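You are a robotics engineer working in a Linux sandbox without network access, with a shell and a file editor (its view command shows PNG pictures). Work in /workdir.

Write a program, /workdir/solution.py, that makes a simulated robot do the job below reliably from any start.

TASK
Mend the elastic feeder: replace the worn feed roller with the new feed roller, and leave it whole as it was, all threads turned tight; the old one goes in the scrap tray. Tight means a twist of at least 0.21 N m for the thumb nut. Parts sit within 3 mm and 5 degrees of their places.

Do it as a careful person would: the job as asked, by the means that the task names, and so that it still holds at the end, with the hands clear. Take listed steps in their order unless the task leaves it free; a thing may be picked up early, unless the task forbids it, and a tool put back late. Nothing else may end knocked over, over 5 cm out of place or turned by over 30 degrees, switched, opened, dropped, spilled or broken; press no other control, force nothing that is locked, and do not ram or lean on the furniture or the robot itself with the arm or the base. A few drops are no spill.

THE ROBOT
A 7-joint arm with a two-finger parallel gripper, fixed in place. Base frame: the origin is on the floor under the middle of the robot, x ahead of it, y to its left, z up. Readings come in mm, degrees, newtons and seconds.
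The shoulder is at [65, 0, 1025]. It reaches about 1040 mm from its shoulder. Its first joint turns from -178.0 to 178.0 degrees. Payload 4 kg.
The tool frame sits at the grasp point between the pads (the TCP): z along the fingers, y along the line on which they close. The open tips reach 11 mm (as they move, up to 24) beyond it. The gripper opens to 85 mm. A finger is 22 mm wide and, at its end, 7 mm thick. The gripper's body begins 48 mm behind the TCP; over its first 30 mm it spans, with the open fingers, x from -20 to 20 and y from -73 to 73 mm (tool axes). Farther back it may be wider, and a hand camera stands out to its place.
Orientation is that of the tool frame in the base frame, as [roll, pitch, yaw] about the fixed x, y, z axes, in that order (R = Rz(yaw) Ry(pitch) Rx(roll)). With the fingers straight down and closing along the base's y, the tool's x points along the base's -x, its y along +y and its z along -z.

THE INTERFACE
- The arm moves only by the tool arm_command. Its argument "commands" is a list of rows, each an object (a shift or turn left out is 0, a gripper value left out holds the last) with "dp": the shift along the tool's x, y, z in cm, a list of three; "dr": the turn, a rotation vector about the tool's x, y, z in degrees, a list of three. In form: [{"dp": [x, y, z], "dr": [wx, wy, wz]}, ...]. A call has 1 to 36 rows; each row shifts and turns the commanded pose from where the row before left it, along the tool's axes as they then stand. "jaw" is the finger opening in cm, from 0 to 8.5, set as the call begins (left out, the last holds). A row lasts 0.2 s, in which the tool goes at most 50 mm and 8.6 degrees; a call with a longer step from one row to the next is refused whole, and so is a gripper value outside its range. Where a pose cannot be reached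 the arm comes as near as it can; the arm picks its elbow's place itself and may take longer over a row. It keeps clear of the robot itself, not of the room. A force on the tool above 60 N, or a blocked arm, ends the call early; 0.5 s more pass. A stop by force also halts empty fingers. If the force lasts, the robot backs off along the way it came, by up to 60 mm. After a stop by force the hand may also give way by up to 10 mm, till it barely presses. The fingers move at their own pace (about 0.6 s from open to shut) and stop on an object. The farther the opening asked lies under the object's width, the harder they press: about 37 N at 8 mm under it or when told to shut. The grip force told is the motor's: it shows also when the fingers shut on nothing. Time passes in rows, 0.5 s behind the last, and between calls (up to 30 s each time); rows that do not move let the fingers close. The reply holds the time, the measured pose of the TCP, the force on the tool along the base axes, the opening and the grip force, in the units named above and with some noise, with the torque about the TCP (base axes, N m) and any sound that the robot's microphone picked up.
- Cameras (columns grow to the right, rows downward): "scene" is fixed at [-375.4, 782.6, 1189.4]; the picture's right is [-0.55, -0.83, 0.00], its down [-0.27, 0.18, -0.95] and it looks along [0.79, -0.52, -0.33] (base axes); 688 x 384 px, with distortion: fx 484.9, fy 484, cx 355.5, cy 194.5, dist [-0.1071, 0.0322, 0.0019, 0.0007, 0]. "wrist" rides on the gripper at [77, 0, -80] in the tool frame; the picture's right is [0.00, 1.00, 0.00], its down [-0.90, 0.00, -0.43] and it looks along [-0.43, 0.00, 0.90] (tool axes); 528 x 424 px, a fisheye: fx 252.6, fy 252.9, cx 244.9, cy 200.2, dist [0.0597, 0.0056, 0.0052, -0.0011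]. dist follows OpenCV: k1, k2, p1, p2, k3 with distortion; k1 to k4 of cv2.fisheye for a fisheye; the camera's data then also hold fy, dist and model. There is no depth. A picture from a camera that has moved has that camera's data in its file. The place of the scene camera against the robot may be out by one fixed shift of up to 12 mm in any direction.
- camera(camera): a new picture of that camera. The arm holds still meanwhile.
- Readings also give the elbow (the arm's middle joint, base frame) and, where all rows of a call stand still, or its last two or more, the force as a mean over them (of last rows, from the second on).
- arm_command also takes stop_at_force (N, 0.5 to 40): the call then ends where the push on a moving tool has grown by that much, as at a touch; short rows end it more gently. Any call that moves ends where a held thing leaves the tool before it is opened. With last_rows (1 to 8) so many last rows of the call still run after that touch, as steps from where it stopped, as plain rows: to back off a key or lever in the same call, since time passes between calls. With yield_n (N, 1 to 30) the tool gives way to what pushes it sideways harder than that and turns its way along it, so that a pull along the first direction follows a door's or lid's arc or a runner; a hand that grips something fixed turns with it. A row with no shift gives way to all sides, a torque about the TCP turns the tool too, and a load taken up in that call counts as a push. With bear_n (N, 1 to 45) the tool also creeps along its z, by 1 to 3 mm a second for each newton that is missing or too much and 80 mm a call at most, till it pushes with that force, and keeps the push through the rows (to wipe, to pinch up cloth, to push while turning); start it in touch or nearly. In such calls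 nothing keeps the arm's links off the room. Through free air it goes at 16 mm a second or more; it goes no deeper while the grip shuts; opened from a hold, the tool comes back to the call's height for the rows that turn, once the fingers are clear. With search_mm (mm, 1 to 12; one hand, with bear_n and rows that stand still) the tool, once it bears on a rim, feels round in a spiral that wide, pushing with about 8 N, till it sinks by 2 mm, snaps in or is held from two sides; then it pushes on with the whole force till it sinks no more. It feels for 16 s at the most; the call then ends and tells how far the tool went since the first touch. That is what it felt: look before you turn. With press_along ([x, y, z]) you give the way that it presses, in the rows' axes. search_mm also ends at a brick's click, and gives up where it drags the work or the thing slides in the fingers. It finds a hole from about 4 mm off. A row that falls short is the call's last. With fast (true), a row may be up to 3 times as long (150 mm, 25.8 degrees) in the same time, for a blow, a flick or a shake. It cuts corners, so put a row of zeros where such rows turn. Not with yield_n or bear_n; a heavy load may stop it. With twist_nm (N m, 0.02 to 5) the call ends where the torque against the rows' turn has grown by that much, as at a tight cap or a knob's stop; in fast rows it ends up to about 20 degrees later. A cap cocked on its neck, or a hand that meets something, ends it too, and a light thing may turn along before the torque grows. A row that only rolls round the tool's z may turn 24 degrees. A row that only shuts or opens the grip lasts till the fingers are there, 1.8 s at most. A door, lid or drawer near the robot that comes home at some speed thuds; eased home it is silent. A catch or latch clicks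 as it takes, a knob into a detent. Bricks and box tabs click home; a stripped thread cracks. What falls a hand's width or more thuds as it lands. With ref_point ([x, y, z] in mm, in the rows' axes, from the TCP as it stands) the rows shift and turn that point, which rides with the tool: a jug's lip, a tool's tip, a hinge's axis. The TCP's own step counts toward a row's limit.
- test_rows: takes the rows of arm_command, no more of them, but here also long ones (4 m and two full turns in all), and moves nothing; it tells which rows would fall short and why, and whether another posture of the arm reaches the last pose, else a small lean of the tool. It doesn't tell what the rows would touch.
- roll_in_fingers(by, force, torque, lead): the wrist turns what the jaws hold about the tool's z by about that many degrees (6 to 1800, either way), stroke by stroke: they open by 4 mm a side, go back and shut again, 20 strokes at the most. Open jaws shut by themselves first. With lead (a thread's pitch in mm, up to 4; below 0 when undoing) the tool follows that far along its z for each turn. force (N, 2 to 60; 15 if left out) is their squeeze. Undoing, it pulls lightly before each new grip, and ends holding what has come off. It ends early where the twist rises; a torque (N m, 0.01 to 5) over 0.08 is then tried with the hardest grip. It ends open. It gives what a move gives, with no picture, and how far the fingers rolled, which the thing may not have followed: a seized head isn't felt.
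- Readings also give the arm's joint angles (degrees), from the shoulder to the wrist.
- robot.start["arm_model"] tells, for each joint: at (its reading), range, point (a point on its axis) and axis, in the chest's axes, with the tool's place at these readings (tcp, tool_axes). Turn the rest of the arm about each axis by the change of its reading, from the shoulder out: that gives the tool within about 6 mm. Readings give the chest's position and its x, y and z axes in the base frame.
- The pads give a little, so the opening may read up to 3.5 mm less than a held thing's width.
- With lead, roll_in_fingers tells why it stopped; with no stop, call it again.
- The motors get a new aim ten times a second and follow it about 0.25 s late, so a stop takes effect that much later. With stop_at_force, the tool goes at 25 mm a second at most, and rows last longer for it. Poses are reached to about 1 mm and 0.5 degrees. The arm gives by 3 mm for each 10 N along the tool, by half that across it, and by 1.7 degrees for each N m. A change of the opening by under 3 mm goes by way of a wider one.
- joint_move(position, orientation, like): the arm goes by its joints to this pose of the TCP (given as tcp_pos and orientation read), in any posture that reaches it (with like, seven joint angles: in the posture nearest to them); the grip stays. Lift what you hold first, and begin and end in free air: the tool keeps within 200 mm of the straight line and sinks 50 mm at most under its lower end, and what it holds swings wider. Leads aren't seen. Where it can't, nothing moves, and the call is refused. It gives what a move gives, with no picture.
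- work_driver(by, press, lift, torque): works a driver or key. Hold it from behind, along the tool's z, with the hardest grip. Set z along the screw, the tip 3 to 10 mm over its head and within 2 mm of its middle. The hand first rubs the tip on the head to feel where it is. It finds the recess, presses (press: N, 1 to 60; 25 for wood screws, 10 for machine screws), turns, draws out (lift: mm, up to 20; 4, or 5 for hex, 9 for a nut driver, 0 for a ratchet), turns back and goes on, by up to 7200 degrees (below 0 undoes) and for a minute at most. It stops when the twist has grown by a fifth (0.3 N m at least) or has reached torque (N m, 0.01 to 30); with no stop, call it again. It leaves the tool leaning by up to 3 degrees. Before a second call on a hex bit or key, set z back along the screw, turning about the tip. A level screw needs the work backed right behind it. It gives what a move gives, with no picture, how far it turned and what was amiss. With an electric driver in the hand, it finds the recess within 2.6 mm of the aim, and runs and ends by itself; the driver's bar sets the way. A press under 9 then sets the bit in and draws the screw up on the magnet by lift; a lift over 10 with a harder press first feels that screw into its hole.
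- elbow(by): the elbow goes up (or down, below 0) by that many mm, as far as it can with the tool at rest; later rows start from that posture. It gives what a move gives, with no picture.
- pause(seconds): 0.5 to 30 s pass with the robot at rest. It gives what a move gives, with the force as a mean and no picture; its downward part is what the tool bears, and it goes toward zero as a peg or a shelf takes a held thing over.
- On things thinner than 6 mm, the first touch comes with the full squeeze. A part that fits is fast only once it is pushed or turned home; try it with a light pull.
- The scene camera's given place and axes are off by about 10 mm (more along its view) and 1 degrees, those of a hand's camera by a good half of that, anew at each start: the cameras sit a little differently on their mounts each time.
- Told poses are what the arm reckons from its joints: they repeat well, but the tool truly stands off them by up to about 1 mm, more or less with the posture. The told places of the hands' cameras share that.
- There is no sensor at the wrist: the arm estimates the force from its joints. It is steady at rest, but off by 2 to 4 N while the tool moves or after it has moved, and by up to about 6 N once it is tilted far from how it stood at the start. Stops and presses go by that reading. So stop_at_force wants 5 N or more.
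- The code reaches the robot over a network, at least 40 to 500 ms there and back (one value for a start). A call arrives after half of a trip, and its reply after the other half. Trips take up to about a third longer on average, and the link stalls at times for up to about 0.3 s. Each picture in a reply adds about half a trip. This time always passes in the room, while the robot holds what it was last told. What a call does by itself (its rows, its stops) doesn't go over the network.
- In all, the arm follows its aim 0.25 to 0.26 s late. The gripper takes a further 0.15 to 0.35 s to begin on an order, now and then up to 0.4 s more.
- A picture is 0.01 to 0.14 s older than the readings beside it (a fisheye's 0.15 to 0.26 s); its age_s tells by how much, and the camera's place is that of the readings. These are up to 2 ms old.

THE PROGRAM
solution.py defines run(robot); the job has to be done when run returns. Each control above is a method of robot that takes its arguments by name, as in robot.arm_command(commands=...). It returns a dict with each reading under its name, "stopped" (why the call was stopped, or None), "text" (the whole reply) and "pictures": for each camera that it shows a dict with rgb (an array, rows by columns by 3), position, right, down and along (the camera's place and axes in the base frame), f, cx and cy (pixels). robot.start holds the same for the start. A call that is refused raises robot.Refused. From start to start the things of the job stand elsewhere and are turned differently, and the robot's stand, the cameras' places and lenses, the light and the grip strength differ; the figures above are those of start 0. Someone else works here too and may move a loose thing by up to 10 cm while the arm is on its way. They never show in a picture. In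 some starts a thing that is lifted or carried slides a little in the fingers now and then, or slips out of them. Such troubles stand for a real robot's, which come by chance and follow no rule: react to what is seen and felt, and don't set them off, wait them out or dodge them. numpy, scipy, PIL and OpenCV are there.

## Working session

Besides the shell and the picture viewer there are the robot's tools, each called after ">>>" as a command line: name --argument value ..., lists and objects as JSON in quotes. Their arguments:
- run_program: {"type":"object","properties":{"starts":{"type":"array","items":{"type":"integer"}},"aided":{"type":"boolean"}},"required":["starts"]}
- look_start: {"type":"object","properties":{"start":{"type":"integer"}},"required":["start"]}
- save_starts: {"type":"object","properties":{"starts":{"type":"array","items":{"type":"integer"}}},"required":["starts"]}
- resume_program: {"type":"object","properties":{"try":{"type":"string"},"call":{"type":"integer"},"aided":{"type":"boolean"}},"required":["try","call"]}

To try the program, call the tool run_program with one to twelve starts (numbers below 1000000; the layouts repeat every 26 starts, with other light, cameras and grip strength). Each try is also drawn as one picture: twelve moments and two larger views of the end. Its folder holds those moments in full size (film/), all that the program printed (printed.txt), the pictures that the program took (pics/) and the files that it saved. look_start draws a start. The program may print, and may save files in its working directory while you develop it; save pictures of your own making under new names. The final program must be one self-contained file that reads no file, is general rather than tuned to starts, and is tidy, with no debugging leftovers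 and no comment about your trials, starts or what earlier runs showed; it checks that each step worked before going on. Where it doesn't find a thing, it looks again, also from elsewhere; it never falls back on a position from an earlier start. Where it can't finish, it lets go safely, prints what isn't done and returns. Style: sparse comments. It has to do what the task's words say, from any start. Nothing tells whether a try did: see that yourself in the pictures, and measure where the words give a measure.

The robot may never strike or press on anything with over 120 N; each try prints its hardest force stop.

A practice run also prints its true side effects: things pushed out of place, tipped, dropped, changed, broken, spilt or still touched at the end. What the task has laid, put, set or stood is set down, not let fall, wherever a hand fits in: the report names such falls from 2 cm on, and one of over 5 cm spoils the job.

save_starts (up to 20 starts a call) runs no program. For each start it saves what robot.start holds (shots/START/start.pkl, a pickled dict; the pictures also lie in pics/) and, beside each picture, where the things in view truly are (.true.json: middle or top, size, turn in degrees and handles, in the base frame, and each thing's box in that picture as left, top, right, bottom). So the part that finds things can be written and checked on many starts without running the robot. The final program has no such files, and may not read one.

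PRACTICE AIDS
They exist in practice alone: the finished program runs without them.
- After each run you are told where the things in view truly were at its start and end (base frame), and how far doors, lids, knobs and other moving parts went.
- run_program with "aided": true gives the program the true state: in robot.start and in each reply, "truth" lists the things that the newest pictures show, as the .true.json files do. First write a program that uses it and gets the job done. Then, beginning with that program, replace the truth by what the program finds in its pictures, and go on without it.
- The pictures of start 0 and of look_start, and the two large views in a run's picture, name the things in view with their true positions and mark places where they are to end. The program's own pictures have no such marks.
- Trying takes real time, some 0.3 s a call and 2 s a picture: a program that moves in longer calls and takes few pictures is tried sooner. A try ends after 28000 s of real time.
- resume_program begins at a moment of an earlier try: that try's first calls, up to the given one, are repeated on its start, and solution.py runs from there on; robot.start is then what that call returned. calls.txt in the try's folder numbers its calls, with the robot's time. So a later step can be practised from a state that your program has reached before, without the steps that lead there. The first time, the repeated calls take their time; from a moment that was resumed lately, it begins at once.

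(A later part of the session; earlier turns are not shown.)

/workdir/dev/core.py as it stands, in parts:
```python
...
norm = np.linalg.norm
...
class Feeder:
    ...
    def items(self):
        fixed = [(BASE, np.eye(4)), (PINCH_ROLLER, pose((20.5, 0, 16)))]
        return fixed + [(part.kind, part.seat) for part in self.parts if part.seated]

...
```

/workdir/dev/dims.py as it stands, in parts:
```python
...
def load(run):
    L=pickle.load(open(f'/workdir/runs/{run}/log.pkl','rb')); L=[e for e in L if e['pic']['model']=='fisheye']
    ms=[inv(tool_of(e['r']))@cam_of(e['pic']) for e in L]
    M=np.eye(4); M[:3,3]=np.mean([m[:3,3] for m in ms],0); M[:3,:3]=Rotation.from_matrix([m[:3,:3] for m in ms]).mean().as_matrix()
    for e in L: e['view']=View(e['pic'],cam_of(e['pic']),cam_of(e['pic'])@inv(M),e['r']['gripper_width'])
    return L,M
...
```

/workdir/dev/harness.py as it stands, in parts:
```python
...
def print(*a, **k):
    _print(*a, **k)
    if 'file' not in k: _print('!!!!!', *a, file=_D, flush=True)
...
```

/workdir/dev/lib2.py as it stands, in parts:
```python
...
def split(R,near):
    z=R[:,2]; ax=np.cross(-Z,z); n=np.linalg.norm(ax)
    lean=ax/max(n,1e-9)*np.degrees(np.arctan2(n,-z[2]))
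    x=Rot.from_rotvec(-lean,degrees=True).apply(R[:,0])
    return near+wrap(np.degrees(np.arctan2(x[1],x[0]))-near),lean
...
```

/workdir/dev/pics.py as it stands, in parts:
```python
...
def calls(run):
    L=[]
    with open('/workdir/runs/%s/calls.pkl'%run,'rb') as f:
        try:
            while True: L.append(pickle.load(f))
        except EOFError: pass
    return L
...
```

>>> run_program --starts '[5082,5141,5142,5143,5144,5145,5146,5147,5148,5149,5150,5151]' --aided true

```text
start 5082: the program ran to its end; ended at 84 s after 35 calls; force stops 0; side effects: none; picture: runs/064_start5082/film.png
truly, at the start (base frame, mm): elastic feeder base middle [697.0, 228.0, 754.0], turned -84.0 degrees; feed roller middle [720.0, 22.0, 719.0], turned -40.0 degrees; pinch roller middle [700.0, 208.0, 735.0], turned -84.0 degrees; bearing plate middle [697.0, 228.0, 758.0], turned -84.0 degrees; top plate middle [697.0, 228.0, 781.0], turned -84.0 degrees; hand wheel middle [695.0, 249.0, 794.0], turned -84.0 degrees; thumb nut middle [689.0, 306.0, 792.0], turned -84.0 degrees; thumb nut middle [706.0, 151.0, 792.0], turned -84.0 degrees; worn feed roller middle [695.0, 249.0, 735.0], turned -84.0 degrees; scrap top [710.0, -160.0, 708.0], turned -90.0 degrees
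truly, at the end (base frame, mm): elastic feeder base middle [697.0, 228.0, 754.0], turned -84.0 degrees; feed roller middle [720.0, 22.0, 719.0], turned -40.0 degrees; pinch roller middle [700.0, 208.0, 735.0], turned -84.0 degrees; bearing plate middle [697.0, 228.0, 758.0], turned -84.0 degrees; top plate middle [697.0, 228.0, 781.0], turned -84.0 degrees; hand wheel middle [695.0, 249.0, 794.0], turned -84.0 degrees; thumb nut middle [689.0, 306.0, 792.0], turned -84.0 degrees; thumb nut middle [706.0, 151.0, 792.0], turned -84.0 degrees; worn feed roller middle [695.0, 249.0, 735.0], turned -84.0 degrees; scrap top [710.0, -160.0, 708.0], turned -90.0 degrees; iron plug middle [670.0, 540.0, 725.0], turned 90.0 degrees; poly mailer middle [998.0, 280.0, 734.0], its own corners [[1122.0, 73.0, 733.0], [1141.0, 473.0, 735.0], [874.0, 487.0, 733.0], [855.0, 87.0, 733.0]], 100% lying open; banded mailer bundle middle [1000.0, 280.0, 718.0], turned 86.0 degrees
The feeder is mended.

start 5141: the program ran to its end; ended at 86 s after 37 calls; force stops 0; side effects: none; picture: runs/064_start5141/film.png
truly, at the start (base frame, mm): elastic feeder base middle [442.0, -484.0, 754.0], turned -73.0 degrees; feed roller middle [310.0, -515.0, 719.0], turned 98.0 degrees; pinch roller middle [449.0, -503.0, 735.0], turned -73.0 degrees; bearing plate middle [442.0, -484.0, 758.0], turned -73.0 degrees; gear middle [436.0, -464.0, 768.0], turned -73.0 degrees; gear middle [449.0, -503.0, 768.0], turned -65.0 degrees; top plate middle [442.0, -484.0, 781.0], turned -73.0 degrees; hand wheel middle [436.0, -464.0, 794.0], turned -73.0 degrees; thumb nut middle [419.0, -409.0, 792.0], turned -73.0 degrees; thumb nut middle [466.0, -558.0, 792.0], turned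 -73.0 degrees; worn feed roller middle [436.0, -464.0, 735.0], turned -73.0 degrees; scrap top [269.0, -713.0, 708.0], turned -8.0 degrees; scrap tray middle [269.0, -713.0, 720.0], turned -8.0 degrees
truly, at the end (base frame, mm): elastic feeder base middle [442.0, -484.0, 754.0], turned -73.0 degrees; feed roller middle [310.0, -515.0, 719.0], turned 98.0 degrees; pinch roller middle [449.0, -503.0, 735.0], turned -73.0 degrees; bearing plate middle [442.0, -484.0, 758.0], turned -73.0 degrees; gear middle [436.0, -464.0, 768.0], turned -73.0 degrees; gear middle [449.0, -503.0, 768.0], turned -65.0 degrees; top plate middle [442.0, -484.0, 781.0], turned -73.0 degrees; hand wheel middle [436.0, -464.0, 794.0], turned -73.0 degrees; thumb nut middle [419.0, -409.0, 792.0], turned -73.0 degrees; thumb nut middle [466.0, -558.0, 792.0], turned -73.0 degrees; worn feed roller middle [436.0, -464.0, 735.0], turned -73.0 degrees; scrap top [269.0, -713.0, 708.0], turned -8.0 degrees; poly mailer middle [698.0, -320.0, 734.0], its own corners [[823.0, -526.0, 733.0], [841.0, -127.0, 735.0], [574.0, -113.0, 733.0], [555.0, -513.0, 733.0]], 100% lying open; banded mailer bundle middle [700.0, -320.0, 718.0], turned 86.0 degrees; scrap tray middle [269.0, -713.0, 720.0], turned -8.0 degrees
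The feeder is mended.

start 5142: the program ran to its end; ended at 77 s after 33 calls; force stops 0; side effects: none; picture: runs/064_start5142/film.png
truly, at the start (base frame, mm): elastic feeder base middle [629.0, -57.0, 754.0], turned -120.0 degrees; feed roller middle [431.0, -111.0, 719.0], turned -90.0 degrees; pinch roller middle [619.0, -75.0, 735.0], turned -120.0 degrees; bearing plate middle [629.0, -57.0, 758.0], turned -120.0 degrees; gear middle [640.0, -39.0, 768.0], turned -120.0 degrees; gear middle [619.0, -75.0, 768.0], turned -112.0 degrees; top plate middle [629.0, -57.0, 781.0], turned -120.0 degrees; hand wheel middle [640.0, -39.0, 794.0], turned -120.0 degrees; thumb nut middle [668.0, 10.0, 792.0], turned -120.0 degrees; thumb nut middle [590.0, -125.0, 792.0], turned -120.0 degrees; worn feed roller middle [640.0, -39.0, 735.0], turned -120.0 degrees; scrap top [424.0, -297.0, 708.0], turned -135.0 degrees
truly, at the end (base frame, mm): elastic feeder base middle [629.0, -57.0, 754.0], turned -120.0 degrees; feed roller middle [431.0, -111.0, 719.0], turned -90.0 degrees; pinch roller middle [619.0, -75.0, 735.0], turned -120.0 degrees; bearing plate middle [629.0, -57.0, 758.0], turned -120.0 degrees; gear middle [640.0, -39.0, 768.0], turned -120.0 degrees; gear middle [619.0, -75.0, 768.0], turned -112.0 degrees; top plate middle [629.0, -57.0, 781.0], turned -120.0 degrees; hand wheel middle [640.0, -39.0, 794.0], turned -120.0 degrees; thumb nut middle [668.0, 10.0, 792.0], turned -120.0 degrees; thumb nut middle [590.0, -125.0, 792.0], turned -120.0 degrees; worn feed roller middle [640.0, -39.0, 735.0], turned -120.0 degrees; scrap top [424.0, -297.0, 708.0], turned -135.0 degrees; poly mailer middle [939.0, -190.0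, 734.0], its own corners [[881.0, -424.0, 733.0], [1176.0, -154.0, 735.0], [997.0, 44.0, 733.0], [702.0, -225.0, 733.0]], 100% lying open; banded mailer bundle middle [940.0, -191.0, 718.0], turned 41.0 degrees; scrap tray middle [424.0, -297.0, 720.0], turned -135.0 degrees; iron plug middle [891.0, 226.0, 725.0], turned 45.0 degrees
The feeder is mended.

start 5143: the program ran to its end; ended at 75 s after 34 calls; force stops 0; side effects: none; picture: runs/064_start5143/film.png
truly, at the start (base frame, mm): elastic feeder base middle [672.0, -57.0, 754.0], turned -111.0 degrees; feed roller middle [494.0, -135.0, 719.0], turned 114.0 degrees; pinch roller middle [664.0, -76.0, 735.0], turned -111.0 degrees; bearing plate middle [672.0, -57.0, 758.0], turned -111.0 degrees; gear middle [679.0, -37.0, 768.0], turned -111.0 degrees; gear middle [664.0, -76.0, 768.0], turned -103.0 degrees; top plate middle [672.0, -57.0, 781.0], turned -111.0 degrees; hand wheel middle [679.0, -37.0, 794.0], turned -111.0 degrees; thumb nut middle [699.0, 16.0, 792.0], turned -111.0 degrees; thumb nut middle [644.0, -129.0, 792.0], turned -111.0 degrees; worn feed roller middle [679.0, -37.0, 735.0], turned -111.0 degrees; scrap top [424.0, -297.0, 708.0], turned -135.0 degrees; scrap tray middle [424.0, -297.0, 720.0], turned -135.0 degrees
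truly, at the end (base frame, mm): elastic feeder base middle [672.0, -57.0, 754.0], turned -111.0 degrees; feed roller middle [494.0, -135.0, 719.0], turned 114.0 degrees; pinch roller middle [664.0, -76.0, 735.0], turned -111.0 degrees; bearing plate middle [672.0, -57.0, 758.0], turned -111.0 degrees; gear middle [679.0, -37.0, 768.0], turned -111.0 degrees; gear middle [664.0, -76.0, 768.0], turned -103.0 degrees; top plate middle [672.0, -57.0, 781.0], turned -111.0 degrees; hand wheel middle [679.0, -37.0, 794.0], turned -111.0 degrees; thumb nut middle [699.0, 16.0, 792.0], turned -111.0 degrees; thumb nut middle [644.0, -129.0, 792.0], turned -111.0 degrees; worn feed roller middle [679.0, -37.0, 735.0], turned -111.0 degrees; scrap top [424.0, -297.0, 708.0], turned -135.0 degrees; poly mailer middle [939.0, -190.0, 734.0], its own corners [[881.0, -424.0, 733.0], [1176.0, -154.0, 735.0], [997.0, 44.0, 733.0], [702.0, -225.0, 733.0]], 100% lying open; banded mailer bundle middle [940.0, -191.0, 718.0], turned 41.0 degrees; iron plug middle [891.0, 226.0, 725.0], turned 45.0 degrees; scrap tray middle [424.0, -297.0, 720.0], turned -135.0 degrees
The feeder is mended.

start 5144: the program ran to its end; ended at 82 s after 35 calls; force stops 0; side effects: none; picture: runs/064_start5144/film.png
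truly, at the start (base frame, mm): elastic feeder base middle [177.0, -660.0, 754.0], turned -178.0 degrees; feed roller middle [-11.0, -426.0, 719.0], turned -131.0 degrees; pinch roller middle [156.0, -661.0, 735.0], turned -178.0 degrees; bearing plate middle [177.0, -660.0, 758.0], turned -178.0 degrees; gear middle [197.0, -660.0, 768.0], turned -178.0 degrees; gear middle [156.0, -661.0, 768.0], turned -171.0 degrees; top plate middle [177.0, -660.0, 781.0], turned -178.0 degrees; hand wheel middle [197.0, -660.0, 794.0], turned -178.0 degrees; thumb nut middle [255.0, -658.0, 792.0], turned -178.0 degrees; thumb nut middle [99.0, -663.0, 792.0], turned -178.0 degrees; worn feed roller middle [197.0, -660.0, 735.0], turned -178.0 degrees; iron plug middle [540.0, -570.0, 725.0], turned 0.0 degrees
truly, at the end (base frame, mm): elastic feeder base middle [177.0, -660.0, 754.0], turned -178.0 degrees; feed roller middle [-11.0, -426.0, 719.0], turned -131.0 degrees; pinch roller middle [156.0, -661.0, 735.0], turned -178.0 degrees; bearing plate middle [177.0, -660.0, 758.0], turned -178.0 degrees; gear middle [197.0, -660.0, 768.0], turned -178.0 degrees; gear middle [156.0, -661.0, 768.0], turned -171.0 degrees; top plate middle [177.0, -660.0, 781.0], turned -178.0 degrees; hand wheel middle [197.0, -660.0, 794.0], turned -178.0 degrees; thumb nut middle [255.0, -658.0, 792.0], turned -178.0 degrees; thumb nut middle [99.0, -663.0, 792.0], turned -178.0 degrees; worn feed roller middle [197.0, -660.0, 735.0], turned -178.0 degrees; scrap top [-9.0, -582.0, 708.0], turned -93.0 degrees; scrap tray middle [-9.0, -582.0, 720.0], turned -93.0 degrees; poly mailer middle [280.0, -898.0, 734.0], its own corners [[73.0, -1022.0, 733.0], [473.0, -1041.0, 735.0],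 [487.0, -774.0, 733.0], [87.0, -755.0, 733.0]], 100% lying open; banded mailer bundle middle [280.0, -900.0, 718.0], turned -4.0 degrees; iron plug middle [540.0, -570.0, 725.0], turned 0.0 degrees
The feeder is mended.

start 5145: the program ran to its end; ended at 83 s after 33 calls; force stops 0; side effects: none; picture: runs/064_start5145/film.png
truly, at the start (base frame, mm): elastic feeder base middle [657.0, 1.0, 754.0], turned -98.0 degrees; feed roller middle [454.0, -198.0, 719.0], turned -129.0 degrees; pinch roller middle [654.0, -19.0, 735.0], turned -98.0 degrees; bearing plate middle [657.0, 1.0, 758.0], turned -98.0 degrees; gear middle [659.0, 21.0, 768.0], turned -98.0 degrees; gear middle [654.0, -19.0, 768.0], turned -91.0 degrees; top plate middle [657.0, 1.0, 781.0], turned -98.0 degrees; hand wheel middle [659.0, 21.0, 794.0], turned -98.0 degrees; thumb nut middle [668.0, 78.0, 792.0], turned -98.0 degrees; thumb nut middle [645.0, -76.0, 792.0], turned -98.0 degrees; worn feed roller middle [659.0, 21.0, 735.0], turned -98.0 degrees; scrap top [353.0, -368.0, 708.0], turned -135.0 degrees
truly, at the end (base frame, mm): elastic feeder base middle [657.0, 1.0, 754.0], turned -98.0 degrees; feed roller middle [454.0, -198.0, 719.0], turned -129.0 degrees; pinch roller middle [654.0, -19.0, 735.0], turned -98.0 degrees; bearing plate middle [657.0, 1.0, 758.0], turned -98.0 degrees; gear middle [659.0, 21.0, 768.0], turned -98.0 degrees; gear middle [654.0, -19.0, 768.0], turned -91.0 degrees; top plate middle [656.0, 1.0, 781.0], turned -98.0 degrees; hand wheel middle [659.0, 21.0, 794.0], turned -98.0 degrees; thumb nut middle [668.0, 78.0, 792.0], turned -98.0 degrees; thumb nut middle [645.0, -76.0, 792.0], turned -98.0 degrees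; worn feed roller middle [659.0, 21.0, 735.0], turned -98.0 degrees; scrap top [353.0, -368.0, 708.0], turned -135.0 degrees; iron plug middle [820.0, 155.0, 725.0], turned 45.0 degrees; poly mailer middle [868.0, -260.0, 734.0], its own corners [[810.0, -494.0, 733.0], [1105.0, -225.0, 735.0], [926.0, -26.0, 733.0], [631.0, -296.0, 733.0]], 100% lying open; banded mailer bundle middle [870.0, -262.0, 718.0], turned 41.0 degrees
The feeder is mended.

start 5146: the program ran to its end; ended at 76 s after 34 calls; force stops 0; side effects: none; picture: runs/064_start5146/film.png
truly, at the start (base frame, mm): elastic feeder base middle [661.0, -145.0, 754.0], turned -172.0 degrees; feed roller middle [460.0, -182.0, 719.0], turned -105.0 degrees; pinch roller middle [640.0, -148.0, 735.0], turned -172.0 degrees; bearing plate middle [661.0, -145.0, 758.0], turned -172.0 degrees; gear middle [681.0, -142.0, 768.0], turned -172.0 degrees; gear middle [640.0, -148.0, 768.0], turned -164.0 degrees; top plate middle [661.0, -145.0, 781.0], turned -172.0 degrees; hand wheel middle [681.0, -142.0, 794.0], turned -172.0 degrees; thumb nut middle [738.0, -134.0, 792.0], turned -172.0 degrees; thumb nut middle [583.0, -156.0, 792.0], turned -172.0 degrees; worn feed roller middle [681.0, -142.0, 735.0], turned -172.0 degrees; scrap top [438.0, -342.0, 708.0], turned -63.0 degrees; scrap tray middle [438.0, -342.0, 720.0], turned -63.0 degrees
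truly, at the end (base frame, mm): elastic feeder base middle [661.0, -145.0, 754.0], turned -172.0 degrees; feed roller middle [460.0, -182.0, 719.0], turned -105.0 degrees; pinch roller middle [640.0, -148.0, 735.0], turned -172.0 degrees; bearing plate middle [661.0, -145.0, 758.0], turned -172.0 degrees; gear middle [681.0, -142.0, 768.0], turned -172.0 degrees; gear middle [640.0, -148.0, 768.0], turned -164.0 degrees; top plate middle [661.0, -145.0, 781.0], turned -172.0 degrees; hand wheel middle [681.0, -142.0, 794.0], turned -172.0 degrees; thumb nut middle [738.0, -134.0, 792.0], turned -172.0 degrees; thumb nut middle [583.0, -156.0, 792.0], turned -172.0 degrees; worn feed roller middle [681.0, -142.0, 735.0], turned -172.0 degrees; scrap top [438.0, -342.0, 708.0], turned -63.0 degrees; poly mailer middle [904.0, -296.0, 734.0], its own corners [[845.0, -530.0, 733.0], [1141.0, -261.0, 735.0], [962.0, -62.0, 733.0], [666.0, -331.0, 733.0]], 100% lying open; banded mailer bundle middle [905.0, -297.0, 718.0], turned 41.0 degrees; iron plug middle [856.0, 120.0, 725.0], turned 45.0 degrees; scrap tray middle [438.0, -342.0, 720.0], turned -63.0 degrees
The feeder is mended.

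start 5147: the program ran to its end; ended at 105 s after 45 calls; force stops 0; side effects: none; picture: runs/064_start5147/film.png
truly, at the start (base frame, mm): elastic feeder base middle [542.0, 505.0, 754.0], turned -119.0 degrees; feed roller middle [484.0, 98.0, 719.0], turned -49.0 degrees; pinch roller middle [532.0, 488.0, 735.0], turned -119.0 degrees; bearing plate middle [542.0, 505.0, 758.0], turned -119.0 degrees; gear middle [552.0, 523.0, 768.0], turned -119.0 degrees; gear middle [532.0, 488.0, 768.0], turned -112.0 degrees; top plate middle [542.0, 505.0, 781.0], turned -119.0 degrees; hand wheel middle [552.0, 523.0, 794.0], turned -119.0 degrees; thumb nut middle [580.0, 573.0, 792.0], turned -119.0 degrees; thumb nut middle [504.0, 437.0, 792.0], turned -119.0 degrees; worn feed roller middle [552.0, 523.0, 735.0], turned -119.0 degrees; scrap top [580.0, 260.0, 708.0], turned 96.0 degrees; scrap tray middle [580.0, 260.0, 720.0], turned 96.0 degrees
truly, at the end (base frame, mm): elastic feeder base middle [509.0, 426.0, 754.0], turned -119.0 degrees; feed roller middle [484.0, 98.0, 719.0], turned -49.0 degrees; pinch roller middle [499.0, 408.0, 735.0], turned -119.0 degrees; bearing plate middle [508.0, 426.0, 758.0], turned -119.0 degrees; gear middle [518.0, 443.0, 768.0], turned -119.0 degrees; gear middle [499.0, 408.0, 768.0], turned -112.0 degrees; top plate middle [509.0, 426.0, 781.0], turned -119.0 degrees; hand wheel middle [519.0, 444.0, 794.0], turned -120.0 degrees; thumb nut middle [547.0, 494.0, 792.0], turned -119.0 degrees; thumb nut middle [471.0, 358.0, 792.0], turned -119.0 degrees; worn feed roller middle [519.0, 444.0, 735.0], turned -119.0 degrees; scrap top [580.0, 260.0, 708.0], turned 96.0 degrees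; scrap tray middle [580.0, 260.0, 720.0], turned 96.0 degrees; iron plug middle [570.0, 740.0, 725.0], turned 90.0 degrees; poly mailer middle [898.0, 480.0, 734.0], its own corners [[1022.0, 274.0, 733.0], [1040.0, 673.0, 735.0], [773.0, 687.0, 733.0], [755.0, 287.0, 733.0]], 100% lying open
The feeder is mended.

start 5148: the program ran to its end; ended at 101 s after 44 calls; force stops 0; side effects: none; picture: runs/064_start5148/film.png
truly, at the start (base frame, mm): elastic feeder base middle [415.0, 565.0, 754.0], turned -89.0 degrees; feed roller middle [518.0, 360.0, 719.0], turned -8.0 degrees; pinch roller middle [415.0, 545.0, 735.0], turned -89.0 degrees; bearing plate middle [415.0, 565.0, 758.0], turned -89.0 degrees; gear middle [414.0, 586.0, 768.0], turned -89.0 degrees; gear middle [415.0, 545.0, 768.0], turned -81.0 degrees; top plate middle [415.0, 565.0, 781.0], turned -89.0 degrees; hand wheel middle [414.0, 586.0, 794.0], turned -89.0 degrees; thumb nut middle [413.0, 643.0, 792.0], turned -89.0 degrees; thumb nut middle [417.0, 487.0, 792.0], turned -89.0 degrees; worn feed roller middle [414.0, 586.0, 735.0], turned -89.0 degrees; scrap top [408.0, 202.0, 708.0], turned -136.0 degrees; scrap tray middle [408.0, 202.0, 720.0], turned -136.0 degrees; leaflet middle [471.0, -194.0, 837.0], turned -88.0 degrees
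truly, at the end (base frame, mm): elastic feeder base middle [391.0, 527.0, 754.0], turned -91.0 degrees; feed roller middle [518.0, 360.0, 719.0], turned -8.0 degrees; pinch roller middle [390.0, 507.0, 735.0], turned -91.0 degrees; bearing plate middle [391.0, 527.0, 758.0], turned -90.0 degrees; gear middle [391.0, 548.0, 768.0], turned -90.0 degrees; gear middle [391.0, 507.0, 768.0], turned -83.0 degrees; top plate middle [391.0, 527.0, 781.0], turned -91.0 degrees; hand wheel middle [391.0, 548.0, 794.0], turned -91.0 degrees; thumb nut middle [391.0, 605.0, 792.0], turned -91.0 degrees; thumb nut middle [390.0, 449.0, 792.0], turned -91.0 degrees; worn feed roller middle [391.0, 548.0, 735.0], turned -91.0 degrees; scrap top [408.0, 202.0, 708.0], turned -136.0 degrees; iron plug middle [420.0, 740.0, 725.0], turned 90.0 degrees; scrap tray middle [408.0, 202.0, 720.0], turned -136.0 degrees; poly mailer middle [748.0, 480.0, 734.0], its own corners [[872.0, 274.0, 733.0], [890.0, 673.0, 735.0], [623.0, 687.0, 733.0], [605.0, 287.0, 733.0]], 100% lying open; banded mailer bundle middle [750.0, 480.0, 718.0], turned 86.0 degrees
The feeder is mended.

start 5149: the program ran to its end; ended at 103 s after 46 calls; force stops 0; side effects: none; picture: runs/064_start5149/film.png
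truly, at the start (base frame, mm): elastic feeder base middle [486.0, -494.0, 754.0], turned 167.0 degrees; feed roller middle [78.0, -538.0, 719.0], turned -39.0 degrees; pinch roller middle [466.0, -490.0, 735.0], turned 167.0 degrees; bearing plate middle [486.0, -494.0, 758.0], turned 167.0 degrees; top plate middle [486.0, -494.0, 781.0], turned 167.0 degrees; hand wheel middle [506.0, -499.0, 794.0], turned 167.0 degrees; thumb nut middle [562.0, -512.0, 792.0], turned 167.0 degrees; thumb nut middle [410.0, -476.0, 792.0], turned 167.0 degrees; worn feed roller middle [506.0, -499.0, 735.0], turned 167.0 degrees; scrap top [282.0, -581.0, 708.0], turned 5.0 degrees; leaflet middle [-188.0, -520.0, 837.0], turned -177.0 degrees; scrap tray middle [282.0, -581.0, 720.0], turned 5.0 degrees
truly, at the end (base frame, mm): elastic feeder base middle [461.0, -487.0, 754.0], turned 167.0 degrees; feed roller middle [78.0, -538.0, 719.0], turned -39.0 degrees; pinch roller middle [441.0, -483.0, 735.0], turned 167.0 degrees; bearing plate middle [460.0, -487.0, 758.0], turned 167.0 degrees; top plate middle [461.0, -487.0, 781.0], turned 167.0 degrees; hand wheel middle [481.0, -492.0, 794.0], turned 167.0 degrees; thumb nut middle [537.0, -505.0, 792.0], turned 167.0 degrees; thumb nut middle [385.0, -470.0, 792.0], turned 167.0 degrees; worn feed roller middle [481.0, -492.0, 735.0], turned 167.0 degrees; scrap top [282.0, -581.0, 708.0], turned 5.0 degrees; scrap tray middle [282.0, -581.0, 720.0], turned 5.0 degrees; iron plug middle [790.0, -520.0, 725.0], turned 0.0 degrees; poly mailer middle [530.0, -848.0, 734.0], its own corners [[323.0, -972.0, 733.0], [723.0, -991.0, 735.0], [737.0, -724.0, 733.0], [337.0, -705.0, 733.0]], 100% lying open; banded mailer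 bundle middle [530.0, -850.0, 718.0], turned -4.0 degrees
The feeder is mended.

start 5150: the program ran to its end; ended at 79 s after 33 calls; force stops 0; side effects: none; picture: runs/064_start5150/film.png
truly, at the start (base frame, mm): elastic feeder base middle [429.0, -402.0, 754.0], turned 151.0 degrees; feed roller middle [97.0, -411.0, 719.0], turned 179.0 degrees; pinch roller middle [412.0, -392.0, 735.0], turned 151.0 degrees; bearing plate middle [429.0, -402.0, 758.0], turned 151.0 degrees; gear middle [447.0, -412.0, 768.0], turned 151.0 degrees; gear middle [412.0, -392.0, 768.0], turned 158.0 degrees; top plate middle [429.0, -402.0, 781.0], turned 151.0 degrees; hand wheel middle [447.0, -412.0, 794.0], turned 151.0 degrees; thumb nut middle [497.0, -440.0, 792.0], turned 151.0 degrees; thumb nut middle [361.0, -364.0, 792.0], turned 151.0 degrees; worn feed roller middle [447.0, -412.0, 735.0], turned 151.0 degrees; scrap top [215.0, -455.0, 708.0], turned 100.0 degrees
truly, at the end (base frame, mm): elastic feeder base middle [429.0, -402.0, 754.0], turned 151.0 degrees; feed roller middle [97.0, -411.0, 719.0], turned 179.0 degrees; pinch roller middle [412.0, -392.0, 735.0], turned 151.0 degrees; bearing plate middle [429.0, -402.0, 758.0], turned 151.0 degrees; gear middle [447.0, -412.0, 768.0], turned 151.0 degrees; gear middle [412.0, -392.0, 768.0], turned 158.0 degrees; top plate middle [429.0, -402.0, 781.0], turned 151.0 degrees; hand wheel middle [447.0, -412.0, 794.0], turned 151.0 degrees; thumb nut middle [497.0, -440.0, 792.0], turned 151.0 degrees; thumb nut middle [361.0, -364.0, 792.0], turned 151.0 degrees; worn feed roller middle [447.0, -412.0, 735.0], turned 151.0 degrees; scrap top [215.0, -455.0, 708.0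], turned 100.0 degrees; iron plug middle [690.0, -420.0, 725.0], turned 0.0 degrees; scrap tray middle [215.0, -455.0, 720.0], turned 100.0 degrees; poly mailer middle [430.0, -748.0, 734.0], its own corners [[223.0, -872.0, 733.0], [623.0, -891.0, 735.0], [637.0, -624.0, 733.0], [237.0, -605.0, 733.0]], 100% lying open; banded mailer bundle middle [430.0, -750.0, 718.0], turned -4.0 degrees
The feeder is mended.

start 5151: the program ran to its end; ended at 76 s after 33 calls; force stops 0; side effects: none; picture: runs/064_start5151/film.png
truly, at the start (base frame, mm): elastic feeder base middle [369.0, 474.0, 754.0], turned 10.0 degrees; feed roller middle [443.0, 323.0, 719.0], turned 25.0 degrees; pinch roller middle [389.0, 477.0, 735.0], turned 10.0 degrees; bearing plate middle [369.0, 474.0, 758.0], turned 10.0 degrees; top plate middle [369.0, 474.0, 781.0], turned 10.0 degrees; hand wheel middle [349.0, 470.0, 794.0], turned 10.0 degrees; thumb nut middle [292.0, 460.0, 792.0], turned 10.0 degrees; thumb nut middle [446.0, 487.0, 792.0], turned 10.0 degrees; worn feed roller middle [349.0, 470.0, 735.0], turned 10.0 degrees; scrap top [595.0, 280.0, 708.0], turned -120.0 degrees; scrap tray middle [595.0, 280.0, 720.0], turned -120.0 degrees
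truly, at the end (base frame, mm): elastic feeder base middle [369.0, 474.0, 754.0], turned 10.0 degrees; feed roller middle [443.0, 323.0, 719.0], turned 25.0 degrees; pinch roller middle [389.0, 477.0, 735.0], turned 10.0 degrees; bearing plate middle [369.0, 474.0, 758.0], turned 10.0 degrees; top plate middle [369.0, 474.0, 781.0], turned 10.0 degrees; hand wheel middle [349.0, 470.0, 794.0], turned 10.0 degrees; thumb nut middle [292.0, 460.0, 792.0], turned 10.0 degrees; thumb nut middle [446.0, 487.0, 792.0], turned 10.0 degrees; worn feed roller middle [349.0, 470.0, 735.0], turned 10.0 degrees; scrap top [595.0, 280.0, 708.0], turned -120.0 degrees; iron plug middle [163.0, 643.0, 725.0], turned 135.0 degrees; poly mailer middle [578.0, 692.0, 734.0], its own corners [[812.0, 633.0, 733.0], [543.0, 929.0, 735.0], [344.0, 750.0, 733.0], [614.0, 454.0, 733.0]], 100% lying open; scrap tray middle [595.0, 280.0, 720.0], turned -120.0 degrees; banded mailer bundle middle [580.0, 693.0, 718.0], turned 131.0 degrees
The feeder is mended.
```

```bash
cd /workdir; for r in runs/064*; do echo ${r:14} $(grep -E "sight_feeder q0.[1-9]|fit_mount|ranked|recognise" $r/dbg.txt | grep -oE "q0\.[0-9]+" | tr '\n' ' '); done; cd dev; cat > t_moved.py <<'E'
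import glob,pickle,numpy as np
for r in sorted(glob.glob('/workdir/runs/*/calls.pkl')):
    if int(r.split('/')[3][:3]) not in (10,11,12,13,14,15,16,35,54,62,63,64): continue
    last={};n=-1;out=[];gr=False
    with open(r,'rb') as f:
        while True:
            try: e=pickle.load(f)
            except Exception: break
            n+=1
            if any(w in e.get('who',[]) for w in('grip','jaws','open_round')): gripped=n; last={k:v for k,v in last.items() if np.hypot(*(v[0][:2]-np.array(e['reply']['tcp_pos'][:2])))>100}
            T=e['reply'].get('truth') if e['name'] in('camera','start') else None
            names=[t['name'] for t in T or []]
            for t in T or []:
                if 'centre' not in t or t['name'] in('gear','thumb nut'): continue
                c=np.array(t['centre'])
                if c[2]>800 and t['name']!='leaflet': last.pop(t['name'],0); continue
                if t['name'] in last and np.linalg.norm(c-last[t['name']][0])>8: out.append('%s %s->%s call %d-%d'%(t['name'],last[t['name']][0],c,last[t['name']][1],n))
                last[t['name']]=(c,n)
    if out: print(r[14:-10],out[:3])
E
python t_moved.py | cut -c1-330
```

```text
5082 q0.73 q0.69 q0.69 q0.26 q0.80 q0.75 q0.49
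5141 q0.69 q0.68 q0.68 q0.66 q0.28 q0.51 q0.79 q0.64
5142 q0.68 q0.73 q0.73 q0.97 q0.18 q0.83 q0.82 q0.56
5143 q0.74 q0.73 q0.73 q0.99 q0.14 q0.76 q0.83 q0.52
5144 q0.69 q0.66 q0.65 q0.99 q0.43 q0.11 q0.79 q0.84 q0.54
5145 q0.74 q0.70 q0.70 q0.96 q0.94 q0.12 q0.82 q0.80 q0.62
5146 q0.72 q0.68 q0.67 q0.97 q0.21 q0.80 q0.80 q0.64
5147 q0.71 q0.74 q0.74 q0.11 q0.87 q0.88 q0.59
5148 q0.64 q0.68 q0.68 q0.19 q0.79 q0.80 q0.55
5149 q0.31 q0.69 q0.72 q0.72 q0.74 q0.17 q0.78 q0.79 q0.56
5150 q0.70 q0.72 q0.73 q0.91 q0.15 q0.84 q0.81 q0.64
5151 q0.76 q0.69 q0.69 q0.54 q0.11 q0.87 q0.80 q0.67
014_start25 ['leaflet [ 616. -172.  837.]->[ 621. -180.  837.] call 137-153']
035_start78 ['bearing plate [380. 355. 708.]->[360. 333. 708.] call 208-211']
035_start88 ['leaflet [424. -58. 837.]->[432. -55. 837.] call 279-285', 'leaflet [435. -55. 837.]->[446. -53. 837.] call 310-322', 'leaflet [444. -52. 837.]->[452. -61. 837.] call 328-337']
054_start94 ['top plate [678. -62. 708.]->[746. -57. 708.] call 169-175']
```

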